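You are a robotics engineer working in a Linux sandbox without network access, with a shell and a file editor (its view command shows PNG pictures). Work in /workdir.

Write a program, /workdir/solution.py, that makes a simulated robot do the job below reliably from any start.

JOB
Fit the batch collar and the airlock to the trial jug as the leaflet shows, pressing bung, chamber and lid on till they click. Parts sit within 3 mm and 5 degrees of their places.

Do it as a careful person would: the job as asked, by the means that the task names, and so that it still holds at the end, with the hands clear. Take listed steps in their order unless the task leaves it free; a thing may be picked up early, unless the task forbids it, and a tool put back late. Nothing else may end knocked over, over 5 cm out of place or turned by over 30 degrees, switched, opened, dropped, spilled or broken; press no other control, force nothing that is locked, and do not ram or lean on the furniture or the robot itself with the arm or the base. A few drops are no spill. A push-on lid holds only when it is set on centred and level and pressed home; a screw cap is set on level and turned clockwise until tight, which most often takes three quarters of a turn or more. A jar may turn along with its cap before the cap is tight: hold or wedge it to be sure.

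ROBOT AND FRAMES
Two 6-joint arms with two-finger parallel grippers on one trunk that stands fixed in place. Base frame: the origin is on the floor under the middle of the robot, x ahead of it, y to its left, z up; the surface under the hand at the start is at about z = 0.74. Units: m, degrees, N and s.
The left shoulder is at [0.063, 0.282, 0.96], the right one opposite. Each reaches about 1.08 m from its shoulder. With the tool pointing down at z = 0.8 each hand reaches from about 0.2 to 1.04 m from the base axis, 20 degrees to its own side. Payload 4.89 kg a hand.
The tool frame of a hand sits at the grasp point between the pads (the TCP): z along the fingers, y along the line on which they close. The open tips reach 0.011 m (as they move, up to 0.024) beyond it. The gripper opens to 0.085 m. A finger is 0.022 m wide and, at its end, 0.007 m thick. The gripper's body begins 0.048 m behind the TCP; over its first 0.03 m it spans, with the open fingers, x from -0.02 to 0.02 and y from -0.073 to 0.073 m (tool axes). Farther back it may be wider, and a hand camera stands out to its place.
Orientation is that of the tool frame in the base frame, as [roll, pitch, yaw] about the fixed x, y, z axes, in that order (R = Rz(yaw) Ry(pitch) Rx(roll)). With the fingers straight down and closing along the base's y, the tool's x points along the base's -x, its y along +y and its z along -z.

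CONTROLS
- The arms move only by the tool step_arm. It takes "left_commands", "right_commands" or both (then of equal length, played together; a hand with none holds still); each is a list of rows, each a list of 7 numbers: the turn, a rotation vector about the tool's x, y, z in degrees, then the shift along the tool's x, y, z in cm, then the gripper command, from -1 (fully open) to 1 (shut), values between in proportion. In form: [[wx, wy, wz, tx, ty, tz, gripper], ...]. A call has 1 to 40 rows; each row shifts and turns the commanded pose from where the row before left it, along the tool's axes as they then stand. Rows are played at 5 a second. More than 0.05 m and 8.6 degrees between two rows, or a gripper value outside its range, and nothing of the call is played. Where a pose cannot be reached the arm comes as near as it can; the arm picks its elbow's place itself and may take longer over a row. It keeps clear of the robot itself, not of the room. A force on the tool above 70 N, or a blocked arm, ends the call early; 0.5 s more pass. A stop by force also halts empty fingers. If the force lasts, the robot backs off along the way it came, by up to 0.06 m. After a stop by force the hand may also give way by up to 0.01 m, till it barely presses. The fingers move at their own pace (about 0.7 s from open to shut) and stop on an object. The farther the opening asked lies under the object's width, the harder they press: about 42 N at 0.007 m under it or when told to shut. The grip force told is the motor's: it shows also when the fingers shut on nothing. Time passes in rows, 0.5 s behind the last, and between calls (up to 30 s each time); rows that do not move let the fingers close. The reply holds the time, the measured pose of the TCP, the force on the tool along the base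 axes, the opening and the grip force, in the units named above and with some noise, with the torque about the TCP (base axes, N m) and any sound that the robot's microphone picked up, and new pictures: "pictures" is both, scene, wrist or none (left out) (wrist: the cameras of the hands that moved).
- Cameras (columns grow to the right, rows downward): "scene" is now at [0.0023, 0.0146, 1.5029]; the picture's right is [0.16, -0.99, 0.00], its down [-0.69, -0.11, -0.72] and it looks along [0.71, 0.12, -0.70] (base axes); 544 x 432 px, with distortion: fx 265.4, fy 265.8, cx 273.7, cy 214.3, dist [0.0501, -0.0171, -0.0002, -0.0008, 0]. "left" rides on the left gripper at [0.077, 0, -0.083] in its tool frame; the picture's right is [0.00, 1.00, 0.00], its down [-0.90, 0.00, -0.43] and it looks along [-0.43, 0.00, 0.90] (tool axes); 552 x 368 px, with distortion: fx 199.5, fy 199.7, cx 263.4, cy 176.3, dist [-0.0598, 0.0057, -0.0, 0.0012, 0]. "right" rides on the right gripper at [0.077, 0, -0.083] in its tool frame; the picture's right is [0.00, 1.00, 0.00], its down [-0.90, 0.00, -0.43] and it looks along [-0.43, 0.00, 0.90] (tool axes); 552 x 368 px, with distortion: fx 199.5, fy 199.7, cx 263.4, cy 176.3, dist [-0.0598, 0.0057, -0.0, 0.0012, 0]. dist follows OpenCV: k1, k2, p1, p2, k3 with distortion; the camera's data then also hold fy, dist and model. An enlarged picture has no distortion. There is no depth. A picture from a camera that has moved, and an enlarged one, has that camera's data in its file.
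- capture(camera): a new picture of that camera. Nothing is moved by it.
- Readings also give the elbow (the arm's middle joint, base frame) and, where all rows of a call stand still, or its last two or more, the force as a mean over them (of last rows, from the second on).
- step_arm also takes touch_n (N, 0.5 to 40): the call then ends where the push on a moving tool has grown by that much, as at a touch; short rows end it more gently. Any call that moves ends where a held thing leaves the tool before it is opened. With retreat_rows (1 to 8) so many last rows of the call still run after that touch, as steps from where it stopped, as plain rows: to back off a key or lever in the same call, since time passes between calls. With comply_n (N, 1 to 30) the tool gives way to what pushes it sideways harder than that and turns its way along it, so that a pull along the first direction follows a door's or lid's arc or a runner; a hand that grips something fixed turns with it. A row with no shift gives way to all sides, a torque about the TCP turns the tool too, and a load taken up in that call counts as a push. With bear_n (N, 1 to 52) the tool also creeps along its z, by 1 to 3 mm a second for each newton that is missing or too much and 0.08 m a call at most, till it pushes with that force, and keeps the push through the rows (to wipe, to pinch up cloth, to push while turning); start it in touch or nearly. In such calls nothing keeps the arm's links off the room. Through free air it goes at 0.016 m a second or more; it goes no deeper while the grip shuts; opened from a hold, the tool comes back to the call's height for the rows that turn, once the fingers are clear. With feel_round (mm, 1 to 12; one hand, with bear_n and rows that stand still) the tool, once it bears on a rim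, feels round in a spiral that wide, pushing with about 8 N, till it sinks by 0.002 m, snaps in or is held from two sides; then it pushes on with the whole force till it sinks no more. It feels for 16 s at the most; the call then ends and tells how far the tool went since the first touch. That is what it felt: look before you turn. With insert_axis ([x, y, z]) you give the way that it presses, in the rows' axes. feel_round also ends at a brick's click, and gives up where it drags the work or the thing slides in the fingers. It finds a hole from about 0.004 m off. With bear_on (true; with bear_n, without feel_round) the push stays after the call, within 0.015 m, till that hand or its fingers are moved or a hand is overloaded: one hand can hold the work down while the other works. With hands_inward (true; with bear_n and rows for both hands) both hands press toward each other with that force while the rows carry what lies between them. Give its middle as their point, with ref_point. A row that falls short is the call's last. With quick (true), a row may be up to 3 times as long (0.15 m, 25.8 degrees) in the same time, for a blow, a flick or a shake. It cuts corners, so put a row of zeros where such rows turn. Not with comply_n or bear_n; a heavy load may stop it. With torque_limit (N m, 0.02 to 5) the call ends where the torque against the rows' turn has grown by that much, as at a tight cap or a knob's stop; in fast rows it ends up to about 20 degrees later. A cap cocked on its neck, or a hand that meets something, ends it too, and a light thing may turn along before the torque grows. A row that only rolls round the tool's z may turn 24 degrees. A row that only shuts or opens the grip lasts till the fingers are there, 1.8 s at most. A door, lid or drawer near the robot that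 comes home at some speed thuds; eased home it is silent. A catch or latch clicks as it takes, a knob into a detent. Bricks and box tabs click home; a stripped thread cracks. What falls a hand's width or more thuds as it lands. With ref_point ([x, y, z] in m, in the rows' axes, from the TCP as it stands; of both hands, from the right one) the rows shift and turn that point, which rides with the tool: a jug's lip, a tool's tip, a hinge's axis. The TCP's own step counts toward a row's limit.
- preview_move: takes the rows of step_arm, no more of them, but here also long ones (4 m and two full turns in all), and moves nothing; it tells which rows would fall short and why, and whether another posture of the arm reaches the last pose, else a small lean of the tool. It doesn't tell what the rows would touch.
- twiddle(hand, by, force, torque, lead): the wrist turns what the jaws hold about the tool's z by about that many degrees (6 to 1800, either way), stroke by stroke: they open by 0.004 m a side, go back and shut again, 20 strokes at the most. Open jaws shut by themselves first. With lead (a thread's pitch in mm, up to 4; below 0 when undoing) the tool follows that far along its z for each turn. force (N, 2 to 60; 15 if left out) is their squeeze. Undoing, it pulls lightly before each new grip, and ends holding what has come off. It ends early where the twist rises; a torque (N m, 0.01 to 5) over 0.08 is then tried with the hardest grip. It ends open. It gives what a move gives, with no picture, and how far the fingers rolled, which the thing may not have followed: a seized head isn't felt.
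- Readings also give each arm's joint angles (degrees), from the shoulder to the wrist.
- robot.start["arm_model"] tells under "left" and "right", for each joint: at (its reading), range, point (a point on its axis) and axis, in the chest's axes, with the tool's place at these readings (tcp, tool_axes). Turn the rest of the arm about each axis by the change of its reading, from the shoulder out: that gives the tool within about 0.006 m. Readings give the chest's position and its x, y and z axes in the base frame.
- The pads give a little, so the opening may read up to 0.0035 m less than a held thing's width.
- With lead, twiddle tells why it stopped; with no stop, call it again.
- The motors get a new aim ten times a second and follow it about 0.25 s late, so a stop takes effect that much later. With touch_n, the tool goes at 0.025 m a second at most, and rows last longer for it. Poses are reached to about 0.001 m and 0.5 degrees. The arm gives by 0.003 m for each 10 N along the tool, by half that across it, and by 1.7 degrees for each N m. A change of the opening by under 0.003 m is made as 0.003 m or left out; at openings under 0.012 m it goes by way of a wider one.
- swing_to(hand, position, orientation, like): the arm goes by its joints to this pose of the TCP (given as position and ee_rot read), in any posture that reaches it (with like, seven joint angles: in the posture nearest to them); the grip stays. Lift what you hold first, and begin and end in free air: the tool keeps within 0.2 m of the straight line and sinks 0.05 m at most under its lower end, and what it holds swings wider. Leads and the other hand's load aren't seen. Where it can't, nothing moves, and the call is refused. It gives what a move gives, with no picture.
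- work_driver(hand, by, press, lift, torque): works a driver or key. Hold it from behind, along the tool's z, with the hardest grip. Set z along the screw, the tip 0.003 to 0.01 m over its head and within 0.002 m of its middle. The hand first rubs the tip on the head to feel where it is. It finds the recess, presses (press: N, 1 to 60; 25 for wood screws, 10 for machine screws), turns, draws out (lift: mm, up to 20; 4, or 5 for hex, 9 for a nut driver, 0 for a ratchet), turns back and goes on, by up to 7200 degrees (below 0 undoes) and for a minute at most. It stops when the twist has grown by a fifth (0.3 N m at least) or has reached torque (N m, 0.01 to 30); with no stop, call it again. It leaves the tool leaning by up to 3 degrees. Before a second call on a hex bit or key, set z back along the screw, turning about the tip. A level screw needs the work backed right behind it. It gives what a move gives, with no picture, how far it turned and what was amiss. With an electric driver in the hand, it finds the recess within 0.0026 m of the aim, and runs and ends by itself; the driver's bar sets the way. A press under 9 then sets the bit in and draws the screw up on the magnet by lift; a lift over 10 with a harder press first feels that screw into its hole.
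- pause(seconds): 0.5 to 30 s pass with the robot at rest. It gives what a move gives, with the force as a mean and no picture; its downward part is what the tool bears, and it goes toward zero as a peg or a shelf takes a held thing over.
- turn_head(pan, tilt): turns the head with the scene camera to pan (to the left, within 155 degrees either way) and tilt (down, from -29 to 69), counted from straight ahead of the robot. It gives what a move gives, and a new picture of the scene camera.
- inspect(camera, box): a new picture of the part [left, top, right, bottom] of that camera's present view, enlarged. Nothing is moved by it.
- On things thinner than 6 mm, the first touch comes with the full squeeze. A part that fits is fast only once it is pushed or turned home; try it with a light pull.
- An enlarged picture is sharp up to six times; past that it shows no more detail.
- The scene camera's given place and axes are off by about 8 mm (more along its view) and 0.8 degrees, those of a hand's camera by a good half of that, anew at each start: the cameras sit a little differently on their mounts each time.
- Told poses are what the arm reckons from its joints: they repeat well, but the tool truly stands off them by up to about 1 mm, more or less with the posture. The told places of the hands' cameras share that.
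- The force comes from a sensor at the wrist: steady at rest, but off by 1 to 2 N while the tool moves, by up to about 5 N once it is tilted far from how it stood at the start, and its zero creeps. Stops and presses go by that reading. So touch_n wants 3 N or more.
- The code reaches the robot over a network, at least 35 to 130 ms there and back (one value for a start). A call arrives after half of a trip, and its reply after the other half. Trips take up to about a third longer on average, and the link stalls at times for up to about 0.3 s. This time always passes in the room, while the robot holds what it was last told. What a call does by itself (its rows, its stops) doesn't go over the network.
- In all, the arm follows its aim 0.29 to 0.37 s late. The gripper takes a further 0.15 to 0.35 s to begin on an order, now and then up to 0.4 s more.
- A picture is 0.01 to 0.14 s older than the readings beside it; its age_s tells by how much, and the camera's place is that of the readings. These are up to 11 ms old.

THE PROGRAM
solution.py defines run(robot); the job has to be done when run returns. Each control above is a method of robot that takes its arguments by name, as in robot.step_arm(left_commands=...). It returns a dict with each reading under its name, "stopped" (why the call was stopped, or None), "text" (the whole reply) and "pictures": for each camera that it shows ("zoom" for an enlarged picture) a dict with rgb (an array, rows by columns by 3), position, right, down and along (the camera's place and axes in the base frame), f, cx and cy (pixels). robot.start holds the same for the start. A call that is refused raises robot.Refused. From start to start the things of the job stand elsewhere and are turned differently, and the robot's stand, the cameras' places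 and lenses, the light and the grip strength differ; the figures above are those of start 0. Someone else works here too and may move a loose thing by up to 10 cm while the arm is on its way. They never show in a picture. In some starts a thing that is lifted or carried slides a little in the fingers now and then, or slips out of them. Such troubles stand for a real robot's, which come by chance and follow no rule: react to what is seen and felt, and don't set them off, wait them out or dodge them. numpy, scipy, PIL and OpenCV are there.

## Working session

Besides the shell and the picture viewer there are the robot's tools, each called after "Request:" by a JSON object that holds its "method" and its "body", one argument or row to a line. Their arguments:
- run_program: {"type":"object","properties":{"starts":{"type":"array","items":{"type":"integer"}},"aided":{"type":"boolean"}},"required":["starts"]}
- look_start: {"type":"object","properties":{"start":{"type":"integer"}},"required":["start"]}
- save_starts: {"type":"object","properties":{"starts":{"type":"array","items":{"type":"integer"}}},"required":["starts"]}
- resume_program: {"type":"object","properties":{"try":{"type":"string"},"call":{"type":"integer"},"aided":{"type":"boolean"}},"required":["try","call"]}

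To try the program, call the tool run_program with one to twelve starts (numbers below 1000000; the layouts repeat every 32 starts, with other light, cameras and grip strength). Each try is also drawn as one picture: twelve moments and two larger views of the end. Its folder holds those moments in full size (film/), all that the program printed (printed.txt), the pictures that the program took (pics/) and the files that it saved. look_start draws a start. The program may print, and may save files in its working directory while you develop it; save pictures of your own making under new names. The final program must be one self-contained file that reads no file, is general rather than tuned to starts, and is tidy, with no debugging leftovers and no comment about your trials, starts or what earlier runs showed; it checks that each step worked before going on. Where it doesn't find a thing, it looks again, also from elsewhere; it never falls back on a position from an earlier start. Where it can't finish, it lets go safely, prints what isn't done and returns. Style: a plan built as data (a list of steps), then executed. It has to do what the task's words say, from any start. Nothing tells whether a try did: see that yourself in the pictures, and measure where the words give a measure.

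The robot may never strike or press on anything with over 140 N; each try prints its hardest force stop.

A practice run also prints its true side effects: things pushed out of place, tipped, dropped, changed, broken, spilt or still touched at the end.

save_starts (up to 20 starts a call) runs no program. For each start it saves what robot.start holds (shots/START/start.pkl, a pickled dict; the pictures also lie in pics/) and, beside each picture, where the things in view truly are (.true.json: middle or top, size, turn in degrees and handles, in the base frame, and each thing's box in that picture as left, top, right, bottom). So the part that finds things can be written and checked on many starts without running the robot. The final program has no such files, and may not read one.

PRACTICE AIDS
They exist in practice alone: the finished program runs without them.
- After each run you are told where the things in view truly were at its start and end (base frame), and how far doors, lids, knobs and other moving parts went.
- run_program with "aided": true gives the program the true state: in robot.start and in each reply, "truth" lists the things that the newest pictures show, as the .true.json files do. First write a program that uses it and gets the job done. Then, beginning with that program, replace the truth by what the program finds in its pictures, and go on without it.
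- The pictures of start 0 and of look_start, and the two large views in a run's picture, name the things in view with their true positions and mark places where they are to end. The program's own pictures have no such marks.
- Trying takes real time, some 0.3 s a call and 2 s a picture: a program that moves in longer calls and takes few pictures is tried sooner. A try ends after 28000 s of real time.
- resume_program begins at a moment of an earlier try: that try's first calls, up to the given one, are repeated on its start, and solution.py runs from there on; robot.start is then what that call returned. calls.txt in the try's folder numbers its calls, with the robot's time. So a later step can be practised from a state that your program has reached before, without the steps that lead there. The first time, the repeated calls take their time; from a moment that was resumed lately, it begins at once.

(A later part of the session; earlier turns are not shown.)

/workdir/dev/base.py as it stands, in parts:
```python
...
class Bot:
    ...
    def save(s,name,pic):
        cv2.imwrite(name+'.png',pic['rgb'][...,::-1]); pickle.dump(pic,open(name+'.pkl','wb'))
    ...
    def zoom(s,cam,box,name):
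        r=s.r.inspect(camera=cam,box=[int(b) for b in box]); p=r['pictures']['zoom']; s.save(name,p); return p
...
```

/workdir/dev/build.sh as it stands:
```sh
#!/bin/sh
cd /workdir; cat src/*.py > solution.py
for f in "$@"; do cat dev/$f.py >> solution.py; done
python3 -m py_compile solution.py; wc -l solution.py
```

```bash
cd /workdir && dev/build.sh && grep -n -i 'truth\|open(\|pickle\|DEV' solution.py; tail -22 solution.py; md5sum solution.py; cp solution.py bak/final_v1.py
```

```text
1882 solution.py

UPRIGHT = (12, 20, 28, 0, 36)
LYING = (45, 55, 37, 65, 30, 75)
PLAN = (
    Step(COLLAR, base=JUG, mouth=0.240, seat=0.210, holds=(0.009,), leans=UPRIGHT, finish="rest"),
    Step(BUNG, base=COLLAR, mouth=0.240, seat=0.226, holds=(0.029,), leans=UPRIGHT, finish="click"),
    Step(CHAMBER, base=BUNG, mouth=0.258, seat=0.241, holds=(0.064, 0.082, 0.046), leans=LYING,
         finish="click"),
    Step(BELL, base=CHAMBER, mouth=0.336, seat=0.275, holds=(0.039,), leans=UPRIGHT, finish="drop"),
    Step(LID, base=CHAMBER, mouth=0.336, seat=0.3275, holds=(0.008,), leans=UPRIGHT, finish="click"),
)


def run(robot):
    fitter = Fitter(robot)
    for number, step in enumerate(PLAN):
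        try:
            fitter.fit(step)
        except Stuck as reason:
            print(f"Not fitted: {', '.join(rest.part.name for rest in PLAN[number:])}; {reason}.")
            break
    fitter.withdraw()
a6195d5a7f2f54cbcf40259aec1514ab  solution.py
```

Request:
{"method": "run_program", "body": {
  "starts": [16,17,18,19,20],
  "aided": false
}}

```text
start 16: the program ran to its end; ended at 293 s after 154 calls; force stops 0; side effects: none; picture: runs/032_start16/film.png
truly, at the start (base frame, m): batch collar middle [0.665, -0.117, 0.749], turned 25.0 degrees; float bell middle [0.861, 0.063, 0.762], turned -30.0 degrees; drilled bung middle [0.74, -0.128, 0.756], turned 2.0 degrees; airlock chamber middle [0.841, 0.155, 0.758], turned -85.0 degrees; vented lid middle [0.628, 0.173, 0.747], turned -67.0 degrees; pump barrel middle [0.69, 0.51, 0.849], turned 90.0 degrees; racking cane middle [0.69, 0.61, 0.872], turned 90.0 degrees; airlock leaflet middle [0.467, 0.173, 0.873], turned 90.0 degrees; trial jug middle [0.74, 0.05, 0.86], turned 90.0 degrees; valve ball middle [0.79, 0.55, 0.758], turned 90.0 degrees
truly, at the end (base frame, m): batch collar middle [0.74, 0.05, 0.959], turned 48.0 degrees; float bell middle [0.74, 0.049, 1.037], turned -44.0 degrees; drilled bung middle [0.74, 0.05, 0.982], turned 15.0 degrees; airlock chamber middle [0.74, 0.05, 1.029], turned 126.0 degrees; vented lid middle [0.74, 0.05, 1.074], turned 54.0 degrees; pump barrel middle [0.69, 0.51, 0.849], turned 90.0 degrees; racking cane middle [0.69, 0.61, 0.872], turned 90.0 degrees

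start 17: the program ran to its end; ended at 268 s after 145 calls; force stops 0; side effects: none; picture: runs/032_start17/film.png
truly, at the start (base frame, m): batch collar middle [0.825, -0.126, 0.749], turned -109.0 degrees; float bell middle [0.717, 0.29, 0.762], turned -126.0 degrees; drilled bung middle [0.634, -0.103, 0.756], turned -29.0 degrees; airlock chamber middle [0.757, 0.191, 0.758], turned 166.0 degrees; vented lid middle [0.702, 0.363, 0.747], turned -127.0 degrees; airlock leaflet middle [0.465, 0.35, 0.873], turned 81.0 degrees; pump barrel middle [0.64, 0.51, 0.849], turned 90.0 degrees; racking cane middle [0.64, 0.61, 0.872], turned 90.0 degrees; trial jug middle [0.69, 0.05, 0.86], turned 90.0 degrees; valve ball middle [0.74, 0.55, 0.758], turned 90.0 degrees
truly, at the end (base frame, m): batch collar middle [0.69, 0.05, 0.959], turned -85.0 degrees; float bell middle [0.691, 0.05, 1.037], turned 137.0 degrees; drilled bung middle [0.69, 0.05, 0.982], turned -15.0 degrees; airlock chamber middle [0.69, 0.05, 1.029], turned -173.0 degrees; vented lid middle [0.69, 0.05, 1.074], turned -176.0 degrees; airlock leaflet middle [0.465, 0.35, 0.873], turned 81.0 degrees; pump barrel middle [0.64, 0.51, 0.849], turned 90.0 degrees; racking cane middle [0.64, 0.61, 0.872], turned 90.0 degrees

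start 18: the program ran to its end; ended at 290 s after 146 calls; force stops 0; side effects: none; picture: runs/032_start18/film.png
truly, at the start (base frame, m): batch collar middle [0.781, -0.342, 0.749], turned -143.0 degrees; float bell middle [0.822, 0.02, 0.762], turned -114.0 degrees; drilled bung middle [0.612, -0.348, 0.756], turned 109.0 degrees; airlock chamber middle [0.619, -0.02, 0.758], turned -65.0 degrees; vented lid middle [0.766, 0.088, 0.747], turned 69.0 degrees; airlock leaflet middle [0.45, 0.004, 0.873], turned 87.0 degrees; trial jug middle [0.74, -0.15, 0.86], turned 90.0 degrees; pump barrel middle [0.69, 0.31, 0.849], turned 90.0 degrees
truly, at the end (base frame, m): batch collar middle [0.74, -0.15, 0.959], turned -131.0 degrees; float bell middle [0.739, -0.15, 1.037], turned -131.0 degrees; drilled bung middle [0.74, -0.15, 0.982], turned 120.0 degrees; airlock chamber middle [0.74, -0.15, 1.029], turned 178.0 degrees; vented lid middle [0.74, -0.15, 1.074], turned 128.0 degrees; racking cane middle [0.69, 0.41, 0.872], turned 90.0 degrees; pump barrel middle [0.69, 0.31, 0.849], turned 90.0 degrees; pump leaflet middle [0.441, 0.66, 0.873], turned 90.0 degrees

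start 19: the program ran to its end; ended at 259 s after 145 calls; force stops 0; side effects: none; picture: runs/032_start19/film.png
truly, at the start (base frame, m): batch collar middle [0.66, -0.289, 0.749], turned -128.0 degrees; float bell middle [0.659, -0.049, 0.762], turned -15.0 degrees; drilled bung middle [0.773, -0.052, 0.756], turned -11.0 degrees; airlock chamber middle [0.838, -0.066, 0.758], turned -85.0 degrees; vented lid middle [0.6, 0.032, 0.747], turned -93.0 degrees; pump barrel middle [0.69, 0.31, 0.849], turned 90.0 degrees; trial jug middle [0.74, -0.15, 0.86], turned 90.0 degrees; racking cane middle [0.69, 0.41, 0.872], turned 90.0 degrees; airlock leaflet middle [0.425, 0.072, 0.873], turned 91.0 degrees
truly, at the end (base frame, m): batch collar middle [0.74, -0.15, 0.959], turned -115.0 degrees; float bell middle [0.741, -0.15, 1.037], turned -28.0 degrees; drilled bung middle [0.74, -0.15, 0.982], turned 0.0 degrees; airlock chamber middle [0.74, -0.15, 1.029], turned 150.0 degrees; vented lid middle [0.74, -0.15, 1.074], turned -21.0 degrees; racking cane middle [0.69, 0.41, 0.872], turned 90.0 degrees; pump barrel middle [0.69, 0.31, 0.849], turned 90.0 degrees

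start 20: the program ran to its end; ended at 293 s after 163 calls; force stops 0; side effects: none; picture: runs/032_start20/film.png
truly, at the start (base frame, m): batch collar middle [0.621, -0.158, 0.749], turned -151.0 degrees; float bell middle [0.766, 0.141, 0.762], turned 38.0 degrees; drilled bung middle [0.99, -0.292, 0.756], turned -108.0 degrees; airlock chamber middle [0.673, 0.085, 0.758], turned -49.0 degrees; vented lid middle [0.685, -0.036, 0.747], turned -154.0 degrees; airlock leaflet middle [0.503, 0.131, 0.873], turned 92.0 degrees; pump barrel middle [0.74, 0.36, 0.849], turned 90.0 degrees; trial jug middle [0.79, -0.1, 0.86], turned 90.0 degrees
truly, at the end (base frame, m): batch collar middle [0.789, -0.102, 0.959], turned 176.0 degrees; float bell middle [0.789, -0.102, 1.037], turned 71.0 degrees; drilled bung middle [0.789, -0.102, 0.982], turned -89.0 degrees; airlock chamber middle [0.789, -0.102, 1.029], turned -172.0 degrees; vented lid middle [0.789, -0.102, 1.074], turned -70.0 degrees; racking cane middle [0.74, 0.46, 0.872], turned 90.0 degrees; pump barrel middle [0.74, 0.36, 0.849], turned 90.0 degrees
```

View /workdir/runs/032_start20/film.png

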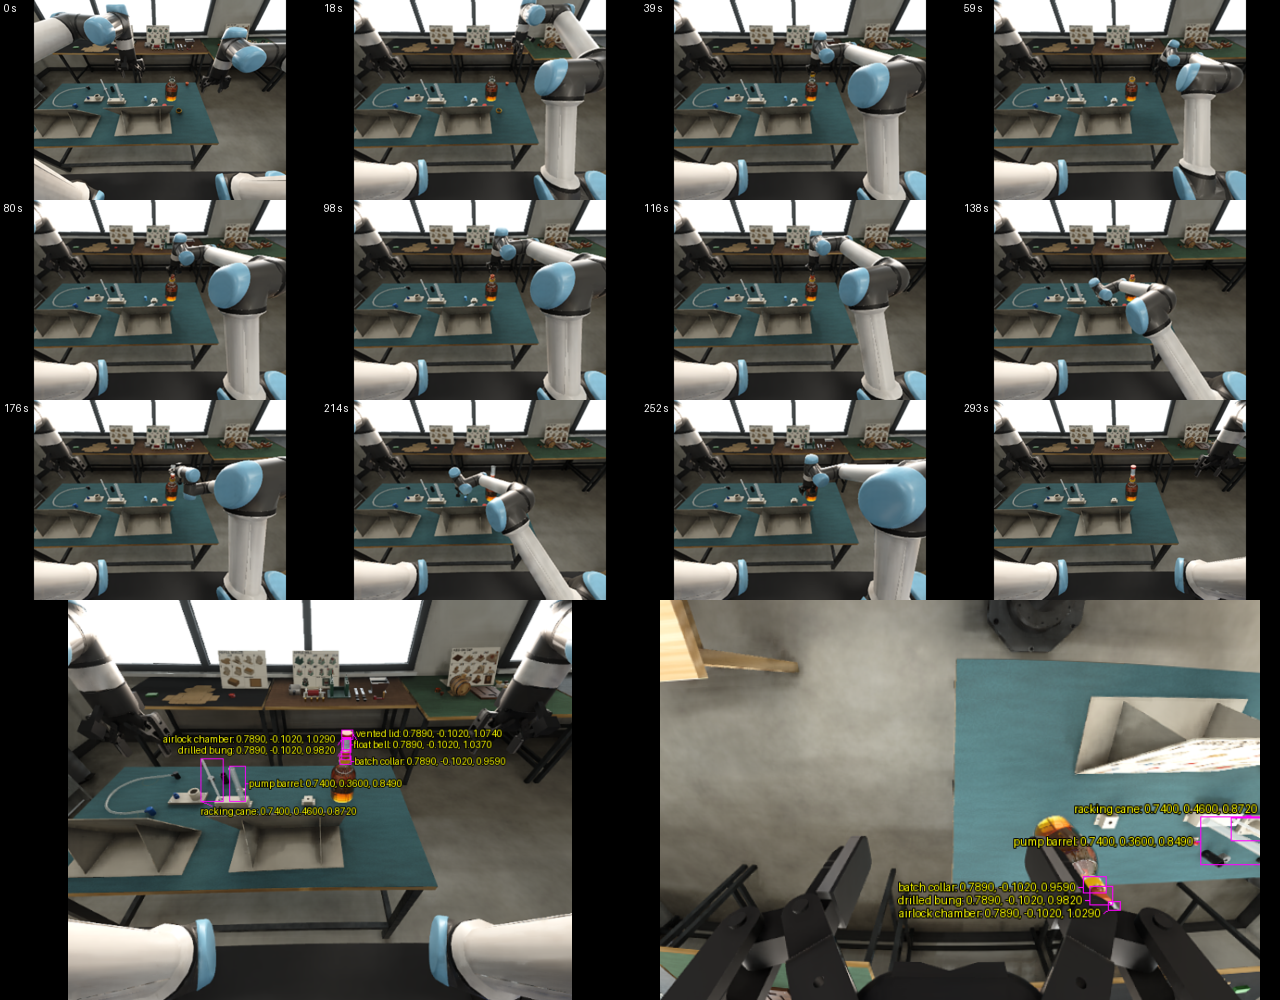

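```bash
cd /workdir && ls runs/032_start20 runs/032_start20/film; for s in 16 17 18 19 20; do echo "== $s"; cat runs/032_start$s/printed.txt; done; sed -n 1,60p runs/032_start20/calls.txt | cut -c1-220
```

```text
runs/032_start20:
calls.txt
film
film.png
pics
printed.txt
solution.py

runs/032_start20/film:
00_0s.png
01_18s.png
02_39s.png
03_59s.png
04_80s.png
05_98s.png
06_116s.png
07_138s.png
08_176s.png
09_214s.png
10_252s.png
11_293s.png
== 16
== 17
== 18
== 19
== 20
1 1.9 s step_arm
2 4.3 s step_arm
3 4.3 s capture
4 4.4 s inspect
5 4.5 s capture
6 4.6 s inspect
7 6.8 s step_arm
8 6.8 s capture
9 6.9 s capture
10 9.3 s step_arm
11 9.3 s capture
12 9.4 s capture
13 13.0 s step_arm
14 13.0 s capture
15 13.1 s capture
16 18.0 s step_arm
17 19.9 s step_arm
18 20.0 s inspect
19 22.8 s step_arm
20 22.8 s inspect
21 24.5 s step_arm
22 26.9 s step_arm
23 26.9 s inspect
24 28.1 s step_arm
25 30.6 s step_arm
26 32.3 s step_arm
27 34.4 s step_arm
28 38.6 s step_arm
29 38.7 s inspect
30 41.6 s step_arm
31 42.9 s step_arm
32 47.5 s step_arm
33 49.1 s step_arm
34 51.2 s step_arm
35 52.5 s step_arm
36 54.1 s step_arm
37 54.1 s inspect
38 56.7 s step_arm
39 56.8 s inspect
40 58.8 s step_arm
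41 60.7 s step_arm
42 60.8 s inspect
43 61.9 s step_arm
44 64.4 s step_arm
45 66.8 s step_arm
46 69.0 s step_arm
47 73.1 s step_arm
48 73.2 s inspect
49 75.9 s step_arm
50 77.2 s step_arm
51 80.0 s step_arm
52 81.2 s step_arm
53 82.3 s step_arm
54 83.4 s step_arm
55 84.5 s step_arm
56 85.7 s step_arm
57 86.8 s step_arm
58 87.9 s step_arm
59 89.1 s step_arm
60 90.4 s step_arm
```

Request:
{"method": "run_program", "body": {
  "starts": [21,22,23,24,25],
  "aided": false
}}

```text
start 21: the program ran to its end; ended at 292 s after 171 calls; force stops 0; side effects: none; picture: runs/033_start21/film.png
truly, at the start (base frame, m): batch collar middle [0.644, -0.166, 0.749], turned 176.0 degrees; float bell middle [0.717, 0.224, 0.762], turned 12.0 degrees; drilled bung middle [0.663, -0.076, 0.756], turned -18.0 degrees; airlock chamber middle [0.863, -0.207, 0.758], turned -176.0 degrees; vented lid middle [0.83, 0.172, 0.747], turned 54.0 degrees; airlock leaflet middle [0.554, 0.302, 0.873], turned 100.0 degrees; pump barrel middle [0.74, 0.41, 0.849], turned 90.0 degrees; trial jug middle [0.79, -0.05, 0.86], turned 90.0 degrees
truly, at the end (base frame, m): batch collar middle [0.79, -0.05, 0.959], turned 164.0 degrees; float bell middle [0.789, -0.051, 1.037], turned -133.0 degrees; drilled bung middle [0.79, -0.05, 0.982], turned -25.0 degrees; airlock chamber middle [0.79, -0.05, 1.029], turned -163.0 degrees; vented lid middle [0.79, -0.05, 1.074], turned -43.0 degrees; airlock leaflet middle [0.554, 0.302, 0.873], turned 100.0 degrees; pump barrel middle [0.74, 0.41, 0.849], turned 90.0 degrees; racking cane middle [0.74, 0.51, 0.872], turned 90.0 degrees

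start 22: the program ran to its end; ended at 279 s after 143 calls; force stops 0; side effects: none; picture: runs/033_start22/film.png
truly, at the start (base frame, m): batch collar middle [0.684, -0.114, 0.749], turned 40.0 degrees; float bell middle [0.837, 0.124, 0.762], turned 94.0 degrees; drilled bung middle [0.895, -0.201, 0.756], turned -36.0 degrees; airlock chamber middle [0.666, 0.021, 0.758], turned 134.0 degrees; vented lid middle [0.727, 0.183, 0.747], turned 177.0 degrees; airlock leaflet middle [0.5, 0.128, 0.873], turned 91.0 degrees; pump barrel middle [0.74, 0.36, 0.849], turned 90.0 degrees; racking cane middle [0.74, 0.46, 0.872], turned 90.0 degrees; trial jug middle [0.79, -0.1, 0.86], turned 90.0 degrees
truly, at the end (base frame, m): batch collar middle [0.79, -0.101, 0.959], turned 39.0 degrees; float bell middle [0.79, -0.099, 1.037], turned 58.0 degrees; drilled bung middle [0.79, -0.1, 0.982], turned -85.0 degrees; airlock chamber middle [0.79, -0.1, 1.029], turned 139.0 degrees; vented lid middle [0.79, -0.1, 1.074], turned 177.0 degrees; racking cane middle [0.74, 0.46, 0.872], turned 90.0 degrees; pump barrel middle [0.74, 0.36, 0.849], turned 90.0 degrees

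start 23: the program ran to its end; ended at 265 s after 146 calls; force stops 0; side effects: none; picture: runs/033_start23/film.png
truly, at the start (base frame, m): batch collar middle [0.809, -0.154, 0.749], turned -176.0 degrees; float bell middle [0.943, 0.087, 0.762], turned 136.0 degrees; drilled bung middle [0.606, -0.148, 0.756], turned 59.0 degrees; airlock chamber middle [0.835, 0.129, 0.758], turned 105.0 degrees; vented lid middle [0.58, 0.13, 0.747], turned -40.0 degrees; airlock leaflet middle [0.433, 0.231, 0.873], turned 89.0 degrees; pump barrel middle [0.69, 0.41, 0.849], turned 90.0 degrees; trial jug middle [0.74, -0.05, 0.86], turned 90.0 degrees; racking cane middle [0.69, 0.51, 0.872], turned 90.0 degrees
truly, at the end (base frame, m): batch collar middle [0.74, -0.05, 0.959], turned 113.0 degrees; float bell middle [0.74, -0.05, 1.037], turned 126.0 degrees; drilled bung middle [0.74, -0.05, 0.982], turned 63.0 degrees; airlock chamber middle [0.74, -0.05, 1.029], turned 142.0 degrees; vented lid middle [0.74, -0.05, 1.074], turned 92.0 degrees; pump barrel middle [0.69, 0.41, 0.849], turned 90.0 degrees; racking cane middle [0.69, 0.51, 0.872], turned 90.0 degrees; airlock leaflet middle [0.433, 0.231, 0.873], turned 89.0 degrees

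start 24: the program ran to its end; ended at 347 s after 195 calls; force stops 0; side effects: none; picture: runs/033_start24/film.png
truly, at the start (base frame, m): batch collar middle [0.739, -0.329, 0.749], turned 164.0 degrees; float bell middle [0.887, 0.088, 0.762], turned 170.0 degrees; drilled bung middle [0.813, -0.242, 0.756], turned 84.0 degrees; airlock chamber middle [0.676, 0.036, 0.758], turned -84.0 degrees; vented lid middle [0.893, -0.042, 0.747], turned 173.0 degrees; airlock leaflet middle [0.501, 0.139, 0.873], turned 90.0 degrees; pump barrel middle [0.74, 0.36, 0.849], turned 90.0 degrees; racking cane middle [0.74, 0.46, 0.872], turned 90.0 degrees; trial jug middle [0.79, -0.1, 0.86], turned 90.0 degrees
truly, at the end (base frame, m): batch collar middle [0.79, -0.1, 0.959], turned -173.0 degrees; float bell middle [0.79, -0.099, 1.037], turned 140.0 degrees; drilled bung middle [0.79, -0.1, 0.982], turned 68.0 degrees; airlock chamber middle [0.79, -0.1, 1.029], turned 168.0 degrees; vented lid middle [0.79, -0.1, 1.074], turned -135.0 degrees; racking cane middle [0.74, 0.46, 0.872], turned 90.0 degrees; pump barrel middle [0.74, 0.36, 0.849], turned 90.0 degrees

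start 25: the program ran to its end; ended at 280 s after 167 calls; force stops 0; side effects: none; picture: runs/033_start25/film.png
truly, at the start (base frame, m): batch collar middle [0.782, -0.206, 0.749], turned 159.0 degrees; float bell middle [0.868, -0.156, 0.762], turned 67.0 degrees; drilled bung middle [0.791, -0.297, 0.756], turned -107.0 degrees; airlock chamber middle [0.799, 0.255, 0.758], turned 22.0 degrees; vented lid middle [0.688, 0.035, 0.747], turned -85.0 degrees; airlock leaflet middle [0.484, 0.141, 0.873], turned 84.0 degrees; pump barrel middle [0.74, 0.41, 0.849], turned 90.0 degrees; trial jug middle [0.79, -0.05, 0.86], turned 90.0 degrees; racking cane middle [0.74, 0.51, 0.872], turned 90.0 degrees
truly, at the end (base frame, m): batch collar middle [0.79, -0.051, 0.959], turned 111.0 degrees; float bell middle [0.79, -0.05, 1.037], turned 5.0 degrees; drilled bung middle [0.79, -0.05, 0.982], turned -128.0 degrees; airlock chamber middle [0.79, -0.05, 1.029], turned 150.0 degrees; vented lid middle [0.79, -0.05, 1.074], turned -86.0 degrees; pump barrel middle [0.74, 0.41, 0.849], turned 90.0 degrees; racking cane middle [0.74, 0.51, 0.872], turned 90.0 degrees
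```

```bash
cd /workdir && md5sum solution.py runs/03[23]_start*/solution.py | awk '{print $1}' | sort | uniq -c
for d in runs/032_start* runs/033_start*; do echo "$d printed=$(wc -c < $d/printed.txt) captures=$(grep -c capture $d/calls.txt) inspects=$(grep -c inspect $d/calls.txt)"; awk '{c=($4=="step_arm")?".":(($4=="capture")?"C":"i"); printf "%s",c} END{print ""}' $d/calls.txt; done; ls runs/033_start24/pics | grep -v json | tr '\n' ' '
```

```text
     11 a6195d5a7f2f54cbcf40259aec1514ab
runs/032_start16 printed=0 captures=8 inspects=30
..CiCi.CC.CC.CC..i..i..i.....i.i.......i.i..i.....i..............i..i..i.....i.i............i..i...i..i...i.....i.i...i....i.i...i.....i.i..............i.
runs/032_start17 printed=0 captures=8 inspects=26
..CiCi.CC.CC.CC..i..i..i.....i.......i.i..i.....i...................i..i..i.....i..............i.i..i.....i...i.i....i.i..i.....i.i............i.
runs/032_start18 printed=0 captures=8 inspects=26
..CiCi.CC.CC.CC..i.i..i.....i.......i.i..i.....i.i.i................i.i..i.....i..............i.i...i.....i...i....i...i...i.....i..............i.
runs/032_start19 printed=0 captures=8 inspects=26
..CiCi.CC.CC.CC..i.i..i.....i.......i.i...i.....i................i.i...i.....i..............i.i..i.....i...i.i....i.i..i.....i.i...............i.
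runs/032_start20 printed=0 captures=8 inspects=26
..CiCi.CC.CC.CC..i.i..i.....i.......i.i..i.....i...................i..................i..i.....i.i.i..............i..i...i.....i...i....i.i..i.....i.............i.
runs/033_start21 printed=0 captures=8 inspects=28
..CiCi.CC.CC.CC..i.i..i.....i.......i.i..i.....i...................i...................i...i..i.....i.i.i..............i.i...i.....i...i....i...i..i.....i.i.............i.
runs/033_start22 printed=0 captures=8 inspects=24
..CiCi.CC.CC.CC..i.i..i.....i.......i.i..i.....i.............i.i...i.....i.................i...i..i.....i...i....i...i...i.....i.............i.
runs/033_start23 printed=0 captures=8 inspects=26
..CiCi.CC.CC.CC..i.i..i.....i.......i.i..i.....i.i.................i..i..i.....i..............i.i...i.....i...i....i.i..i.....i.i...............i.
runs/033_start24 printed=0 captures=16 inspects=29
..CiCi.CC.CC.CC..i.i..i.....i.......i.i..i.....i..................i.................i..i........CC.CC.CC.CC..i..i..i.....i................i...i..i.....i.i...i....i.i...i......i.i...............i.
runs/033_start25 printed=0 captures=8 inspects=27
..CiCi.CC.CC.CC..i.i..i.....i.......i.i..i..i..i.....i.................i...................i..i.....i.i................i..i..i.....i...i....i.i..i.....i.............i.
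000_left.png 000_right.png 000_scene.png 003_left.png 004_zoom.png 005_right.png 006_zoom.png 009_left.png 010_right.png 012_left.png 013_right.png 016_left.png 017_right.png 021_zoom.png 023_zoom.png 027_zoom.png 035_zoom.png 045_zoom.png 047_zoom.png 051_zoom.png 059_zoom.png 083_zoom.png 105_zoom.png 108_zoom.png 119_left.png 120_right.png 122_left.png 123_right.png 126_left.png 127_right.png 129_left.png 130_right.png 134_zoom.png 138_zoom.png 141_zoom.png 148_zoom.png 168_zoom.png 173_zoom.png 176_zoom.png 183_zoom.png 185_zoom.png 190_zoom.png 195_zoom.png 198_zoom.png 202_zoom.png 210_zoom.png 212_zoom.png 230_zoom.png 
```

View /workdir/runs/033_start24/film.png

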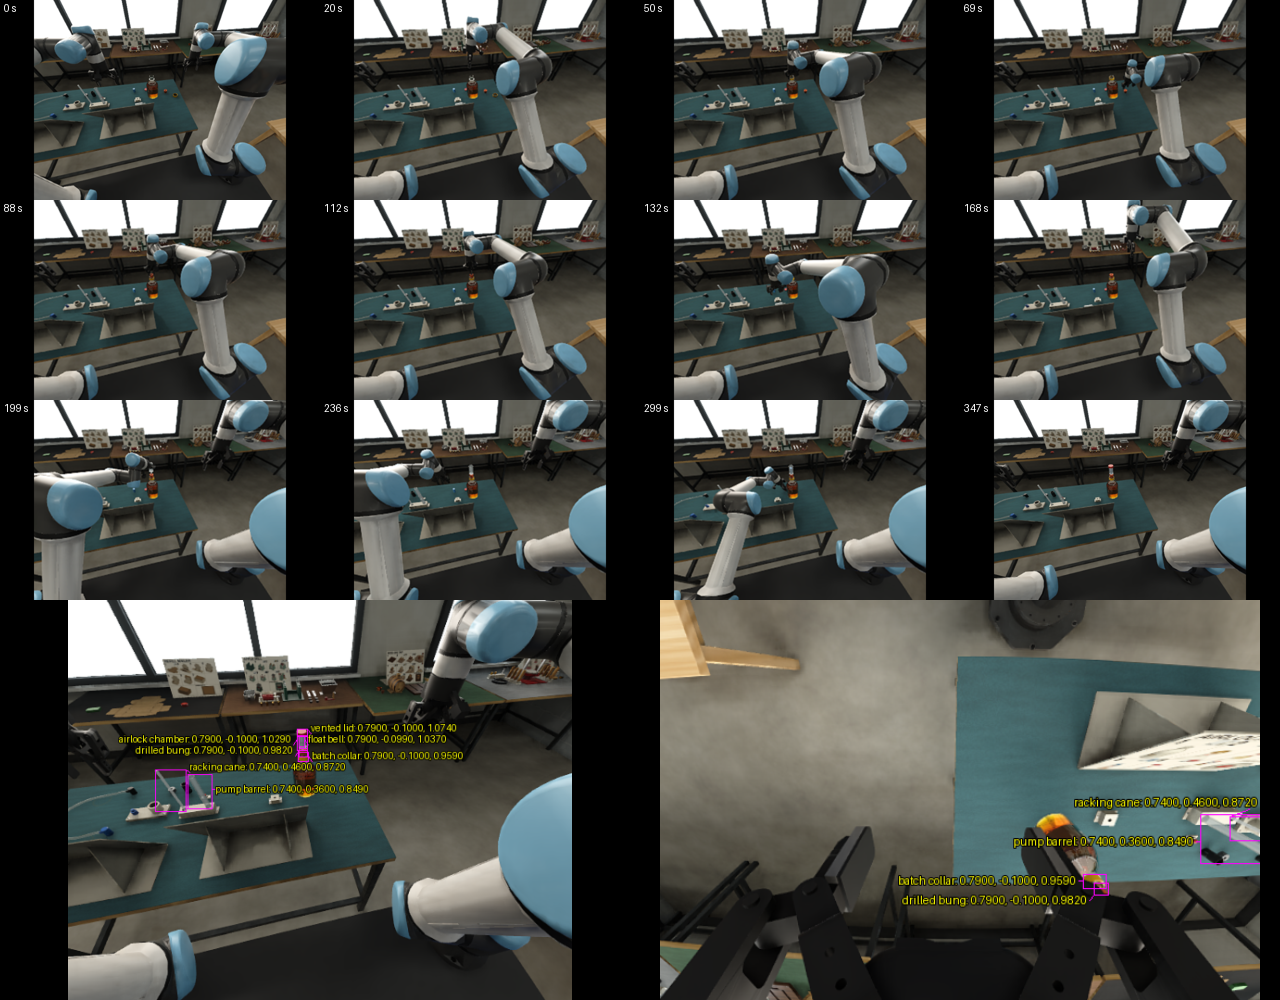

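```bash
cd /workdir && sed -n 84,118p runs/033_start24/calls.txt | tr '\n' ';'; echo; ls runs/033_start25/pics | grep zoom.png | tr '\n' ' '; python3 - <<'E'
from PIL import Image, ImageDraw
import glob
a=['runs/033_start24/pics/%s.png'%n for n in ('105_zoom','108_zoom','126_left','138_zoom')]
z=sorted(glob.glob('runs/033_start25/pics/*zoom.png'))
a+=z[7:11]
W,H=480,320
m=Image.new('RGB',(4*W,2*H))
for i,f in enumerate(a):
    im=Image.open(f).convert('RGB').resize((W,H)); ImageDraw.Draw(im).text((4,4),f[9:],fill='yellow'); m.paste(im,(i%4*W,i//4*H))
m.save('dev/m.png')
E
```

```text
84 131.8 s step_arm;85 131.8 s inspect;86 133.9 s step_arm;87 137.4 s step_arm;88 137.5 s inspect;89 138.7 s step_arm;90 141.2 s step_arm;91 142.7 s step_arm;92 144.8 s step_arm;93 146.5 s step_arm;94 150.2 s step_arm;95 152.1 s step_arm;96 154.2 s step_arm;97 154.3 s capture;98 154.4 s capture;99 156.5 s step_arm;100 156.6 s capture;101 156.7 s capture;102 159.0 s step_arm;103 159.1 s capture;104 159.2 s capture;105 162.8 s step_arm;106 162.8 s capture;107 162.9 s capture;108 167.6 s step_arm;109 169.5 s step_arm;110 169.6 s inspect;111 173.5 s step_arm;112 176.7 s step_arm;113 176.7 s inspect;114 178.5 s step_arm;115 182.7 s step_arm;116 182.7 s inspect;117 183.9 s step_arm;118 186.4 s step_arm;
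004_zoom.png 006_zoom.png 021_zoom.png 023_zoom.png 027_zoom.png 035_zoom.png 045_zoom.png 047_zoom.png 051_zoom.png 054_zoom.png 058_zoom.png 066_zoom.png 088_zoom.png 112_zoom.png 116_zoom.png 123_zoom.png 125_zoom.png 145_zoom.png 149_zoom.png 152_zoom.png 159_zoom.png 164_zoom.png 170_zoom.png 172_zoom.png 175_zoom.png 182_zoom.png 198_zoom.png 
```

View /workdir/dev/m.png

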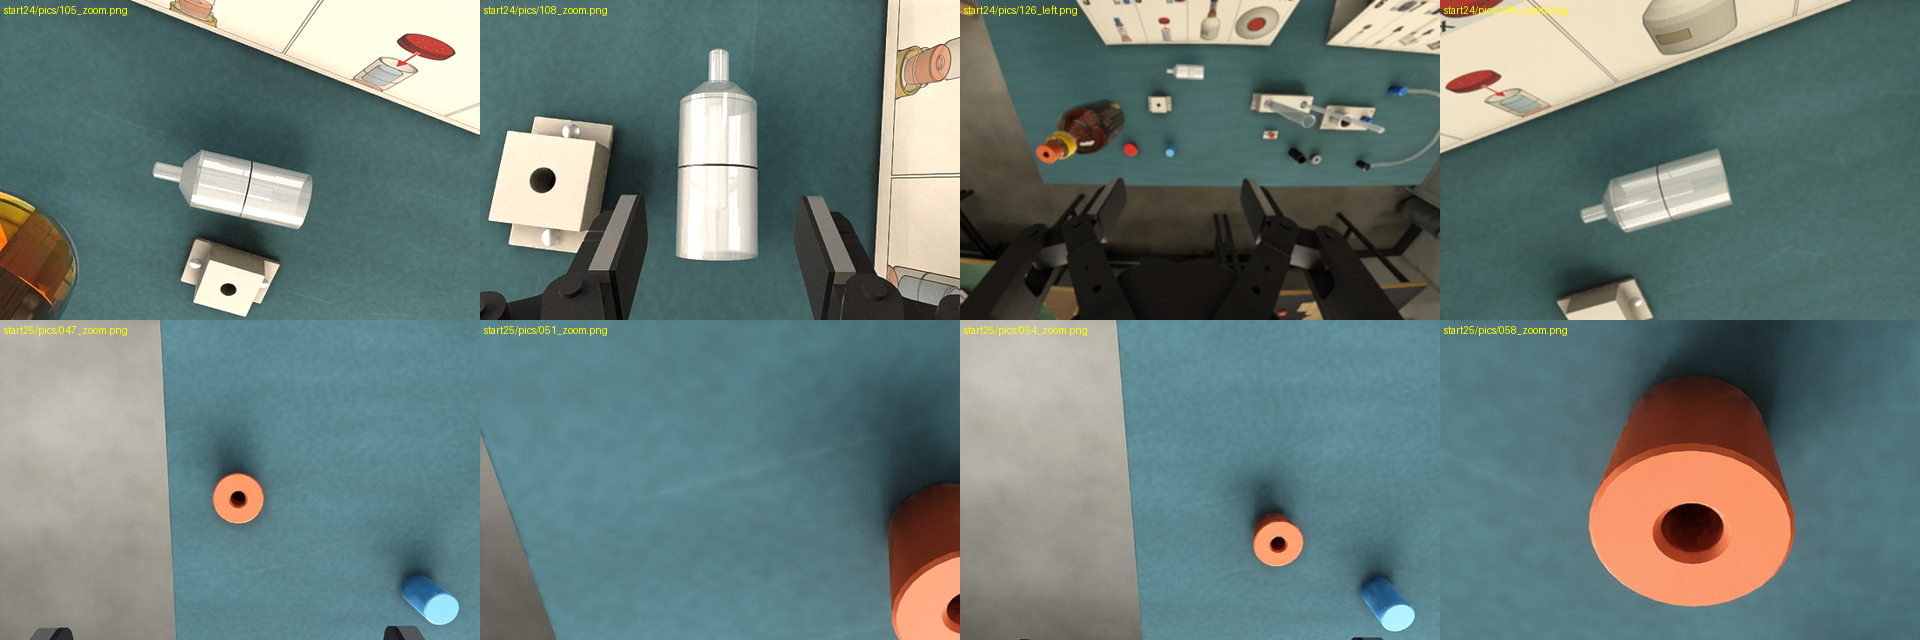

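Request:
{"method": "run_program", "body": {
  "starts": [26,27,28,29,30,31],
  "aided": false
}}

```text
start 26: the program ran to its end; ended at 274 s after 158 calls; force stops 0; side effects: none; picture: runs/034_start26/film.png
truly, at the start (base frame, m): batch collar middle [0.97, -0.008, 0.749], turned -32.0 degrees; float bell middle [0.911, -0.105, 0.762], turned -138.0 degrees; drilled bung middle [0.792, -0.202, 0.756], turned 132.0 degrees; airlock chamber middle [0.652, -0.016, 0.758], turned 93.0 degrees; vented lid middle [0.854, 0.155, 0.747], turned -131.0 degrees; airlock leaflet middle [0.488, 0.094, 0.873], turned 90.0 degrees; pump barrel middle [0.74, 0.41, 0.849], turned 90.0 degrees; trial jug middle [0.79, -0.05, 0.86], turned 90.0 degrees
truly, at the end (base frame, m): batch collar middle [0.79, -0.05, 0.959], turned 94.0 degrees; float bell middle [0.79, -0.05, 1.037], turned 150.0 degrees; drilled bung middle [0.79, -0.05, 0.982], turned 132.0 degrees; airlock chamber middle [0.79, -0.05, 1.029], turned -162.0 degrees; vented lid middle [0.79, -0.05, 1.074], turned -158.0 degrees; pump barrel middle [0.74, 0.41, 0.849], turned 90.0 degrees; racking cane middle [0.74, 0.51, 0.872], turned 90.0 degrees

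start 27: the program ran to its end; ended at 343 s after 185 calls; force stops 0; side effects: none; picture: runs/034_start27/film.png
truly, at the start (base frame, m): batch collar middle [0.533, -0.073, 0.749], turned -143.0 degrees; float bell middle [0.749, 0.05, 0.762], turned -49.0 degrees; drilled bung middle [0.67, -0.271, 0.756], turned 72.0 degrees; airlock chamber middle [0.61, 0.107, 0.758], turned -6.0 degrees; vented lid middle [0.758, 0.132, 0.747], turned -156.0 degrees; pump barrel middle [0.59, 0.36, 0.849], turned 90.0 degrees; racking cane middle [0.59, 0.46, 0.872], turned 90.0 degrees; trial jug middle [0.64, -0.1, 0.86], turned 90.0 degrees; valve ball middle [0.69, 0.4, 0.758], turned 90.0 degrees; pump foot middle [0.75, 0.49, 0.768], turned 90.0 degrees; airlock leaflet middle [0.345, 0.148, 0.873], turned 98.0 degrees; guide collar middle [0.77, 0.57, 0.749], turned 90.0 degrees
truly, at the end (base frame, m): batch collar middle [0.64, -0.1, 0.959], turned -145.0 degrees; float bell middle [0.64, -0.1, 1.037], turned -70.0 degrees; drilled bung middle [0.64, -0.1, 0.982], turned -117.0 degrees; airlock chamber middle [0.64, -0.1, 1.029], turned -177.0 degrees; vented lid middle [0.64, -0.1, 1.074], turned 97.0 degrees; racking cane middle [0.59, 0.46, 0.872], turned 90.0 degrees; pump barrel middle [0.59, 0.36, 0.849], turned 90.0 degrees

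start 28: the program ran to its end; ended at 304 s after 164 calls; force stops 0; side effects: none; picture: runs/034_start28/film.png
truly, at the start (base frame, m): batch collar middle [0.62, -0.003, 0.749], turned 176.0 degrees; float bell middle [0.79, 0.104, 0.762], turned 137.0 degrees; drilled bung middle [0.63, -0.346, 0.756], turned 167.0 degrees; airlock chamber middle [0.572, -0.208, 0.758], turned -32.0 degrees; vented lid middle [0.854, 0.004, 0.747], turned 9.0 degrees; airlock leaflet middle [0.445, 0.09, 0.873], turned 94.0 degrees; pump barrel middle [0.69, 0.31, 0.849], turned 90.0 degrees; trial jug middle [0.74, -0.15, 0.86], turned 90.0 degrees; racking cane middle [0.69, 0.41, 0.872], turned 90.0 degrees
truly, at the end (base frame, m): batch collar middle [0.74, -0.15, 0.959], turned -65.0 degrees; float bell middle [0.74, -0.15, 1.037], turned -175.0 degrees; drilled bung middle [0.74, -0.15, 0.982], turned 174.0 degrees; airlock chamber middle [0.74, -0.15, 1.029], turned -153.0 degrees; vented lid middle [0.74, -0.15, 1.074], turned -2.0 degrees; racking cane middle [0.69, 0.41, 0.872], turned 90.0 degrees; pump barrel middle [0.69, 0.31, 0.849], turned 90.0 degrees; pump leaflet middle [0.441, 0.66, 0.873], turned 90.0 degrees

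start 29: the program ran to its end; ended at 267 s after 160 calls; force stops 0; side effects: none; picture: runs/034_start29/film.png
truly, at the start (base frame, m): batch collar middle [0.675, -0.272, 0.749], turned -71.0 degrees; float bell middle [0.801, 0.035, 0.762], turned -168.0 degrees; drilled bung middle [0.643, -0.367, 0.756], turned -101.0 degrees; airlock chamber middle [0.617, -0.135, 0.758], turned -132.0 degrees; vented lid middle [0.617, -0.015, 0.747], turned 105.0 degrees; airlock leaflet middle [0.44, 0.129, 0.873], turned 94.0 degrees; trial jug middle [0.74, -0.15, 0.86], turned 90.0 degrees; pump barrel middle [0.69, 0.31, 0.849], turned 90.0 degrees
truly, at the end (base frame, m): batch collar middle [0.74, -0.15, 0.959], turned -95.0 degrees; float bell middle [0.74, -0.15, 1.037], turned 165.0 degrees; drilled bung middle [0.74, -0.15, 0.982], turned -96.0 degrees; airlock chamber middle [0.74, -0.15, 1.029], turned -157.0 degrees; vented lid middle [0.74, -0.15, 1.074], turned 70.0 degrees; racking cane middle [0.69, 0.41, 0.872], turned 90.0 degrees; pump barrel middle [0.69, 0.31, 0.849], turned 90.0 degrees; pump leaflet middle [0.441, 0.66, 0.873], turned 90.0 degrees

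start 30: the program ran to its end; ended at 341 s after 195 calls; force stops 0; side effects: none; picture: runs/034_start30/film.png
truly, at the start (base frame, m): batch collar middle [0.59, -0.197, 0.749], turned 27.0 degrees; float bell middle [0.723, 0.278, 0.762], turned -117.0 degrees; drilled bung middle [0.793, -0.27, 0.756], turned -165.0 degrees; airlock chamber middle [0.717, 0.152, 0.758], turned 169.0 degrees; vented lid middle [0.823, -0.032, 0.747], turned 89.0 degrees; airlock leaflet middle [0.385, 0.112, 0.873], turned 71.0 degrees; trial jug middle [0.64, -0.05, 0.86], turned 90.0 degrees; pump barrel middle [0.59, 0.41, 0.849], turned 90.0 degrees
truly, at the end (base frame, m): batch collar middle [0.639, -0.05, 0.959], turned 37.0 degrees; float bell middle [0.641, -0.05, 1.037], turned 70.0 degrees; drilled bung middle [0.64, -0.05, 0.982], turned -157.0 degrees; airlock chamber middle [0.64, -0.05, 1.029], turned 118.0 degrees; vented lid middle [0.64, -0.05, 1.074], turned 137.0 degrees; pump barrel middle [0.59, 0.41, 0.849], turned 90.0 degrees; racking cane middle [0.59, 0.51, 0.872], turned 90.0 degrees

start 31: the program ran to its end; ended at 303 s after 168 calls; force stops 0; side effects: none; picture: runs/034_start31/film.png
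truly, at the start (base frame, m): batch collar middle [0.909, -0.159, 0.749], turned 94.0 degrees; float bell middle [0.734, -0.143, 0.762], turned 158.0 degrees; drilled bung middle [0.666, -0.221, 0.756], turned 75.0 degrees; airlock chamber middle [0.859, 0.108, 0.758], turned 41.0 degrees; vented lid middle [0.734, 0.204, 0.747], turned -27.0 degrees; airlock leaflet middle [0.506, 0.253, 0.873], turned 80.0 degrees; trial jug middle [0.74, -0.05, 0.86], turned 90.0 degrees; pump barrel middle [0.69, 0.41, 0.849], turned 90.0 degrees
truly, at the end (base frame, m): batch collar middle [0.741, -0.05, 0.959], turned 70.0 degrees; float bell middle [0.739, -0.05, 1.037], turned 98.0 degrees; drilled bung middle [0.74, -0.05, 0.982], turned 87.0 degrees; airlock chamber middle [0.74, -0.05, 1.029], turned 127.0 degrees; vented lid middle [0.74, -0.05, 1.074], turned -99.0 degrees; pump barrel middle [0.69, 0.41, 0.849], turned 90.0 degrees; airlock leaflet middle [0.506, 0.253, 0.873], turned 80.0 degrees; racking cane middle [0.69, 0.51, 0.872], turned 90.0 degrees
```

```bash
cd /workdir; for d in runs/030_* runs/031_*; do echo "$d clicks=$(grep -c "heard[^']*\(snap\|click\)" $d/log.txt) second_press=$(grep -c '^> press_from_above' $d/log.txt)"; done
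```

```text
runs/030_start72 clicks=3 second_press=0
runs/030_start73 clicks=3 second_press=0
runs/030_start74 clicks=3 second_press=0
runs/030_start75 clicks=3 second_press=0
runs/030_start76 clicks=3 second_press=0
runs/030_start77 clicks=3 second_press=0
runs/030_start78 clicks=3 second_press=0
runs/030_start79 clicks=3 second_press=0
runs/030_start96 clicks=3 second_press=1
runs/031_start100 clicks=3 second_press=1
runs/031_start101 clicks=3 second_press=0
runs/031_start102 clicks=3 second_press=0
runs/031_start103 clicks=3 second_press=1
runs/031_start104 clicks=3 second_press=1
runs/031_start97 clicks=3 second_press=0
runs/031_start98 clicks=3 second_press=0
runs/031_start99 clicks=3 second_press=1
```

```bash
cd /workdir; md5sum solution.py; for d in runs/034_start*; do echo "$d printed=$(wc -c < $d/printed.txt) captures=$(grep -c capture $d/calls.txt)"; awk '{c=($4=="step_arm")?".":(($4=="capture")?"C":"i"); printf "%s",c} END{print ""}' $d/calls.txt; done
python3 - <<'E'
from PIL import Image, ImageDraw
import glob
for s in (27,30):
    z=sorted(glob.glob(f'runs/034_start{s}/pics/*zoom.png'))[2:]
    W,H=240,160; n=8
    m=Image.new('RGB',(n*W,((len(z)+n-1)//n)*H))
    for i,f in enumerate(z):
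        im=Image.open(f).convert('RGB').resize((W,H)); ImageDraw.Draw(im).text((4,4),f[-12:-9],fill='yellow'); m.paste(im,(i%n*W,i//n*H))
    m.save(f'dev/m{s}.png')
E
```

```text
a6195d5a7f2f54cbcf40259aec1514ab  solution.py
runs/034_start26 printed=0 captures=8
..CiCi.CC.CC.CC..i.i..i...........i..i.....i.......i.i..i.....i................i.i..i.....i.............i.i..i.....i...i.i....i..i..i.....i.i...............i.
runs/034_start27 printed=0 captures=16
..CiCi.CC.CC.CC..i.i..i.....i.......i.i..i........CC.CC.CC.CC..i.i..i..........i..i.....i................i..i...i.....i..................i.i...i.....i...i....i.i..i.....i.............i.
runs/034_start28 printed=0 captures=8
..CiCi.CC.CC.CC..i.i...i.....i.......i..i..i.....i.i..................i...............i..i.....i.i............i..i...i.....i...i....i.i...i.....i.................i.
runs/034_start29 printed=0 captures=8
..CiCi.CC.CC.CC..i.i..i.....i........i.i..i.....i.i..................i................i..i.....i..............i.i...i.....i...i....i.i..i.....i.i.............i.
runs/034_start30 printed=0 captures=24
..CiCi.CC.CC.CC..i.i..i.....i.......i.i..i.......CC.CC.CC.CC..i.i..i........CC.CC.CC.CC..i.i...i.....i.i...............i.i..i.....i.............i...i..i.....i...i....i.i..i.....i...............i.
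runs/034_start31 printed=0 captures=16
..CiCi.CC.CC.CC..i.i..i........CC.CC.CC.CC..i.i..i.....i.......i.i..i.....i................i..i..i.....i.i.............i.i..i.....i...i....i...i..i.....i.............i.
```

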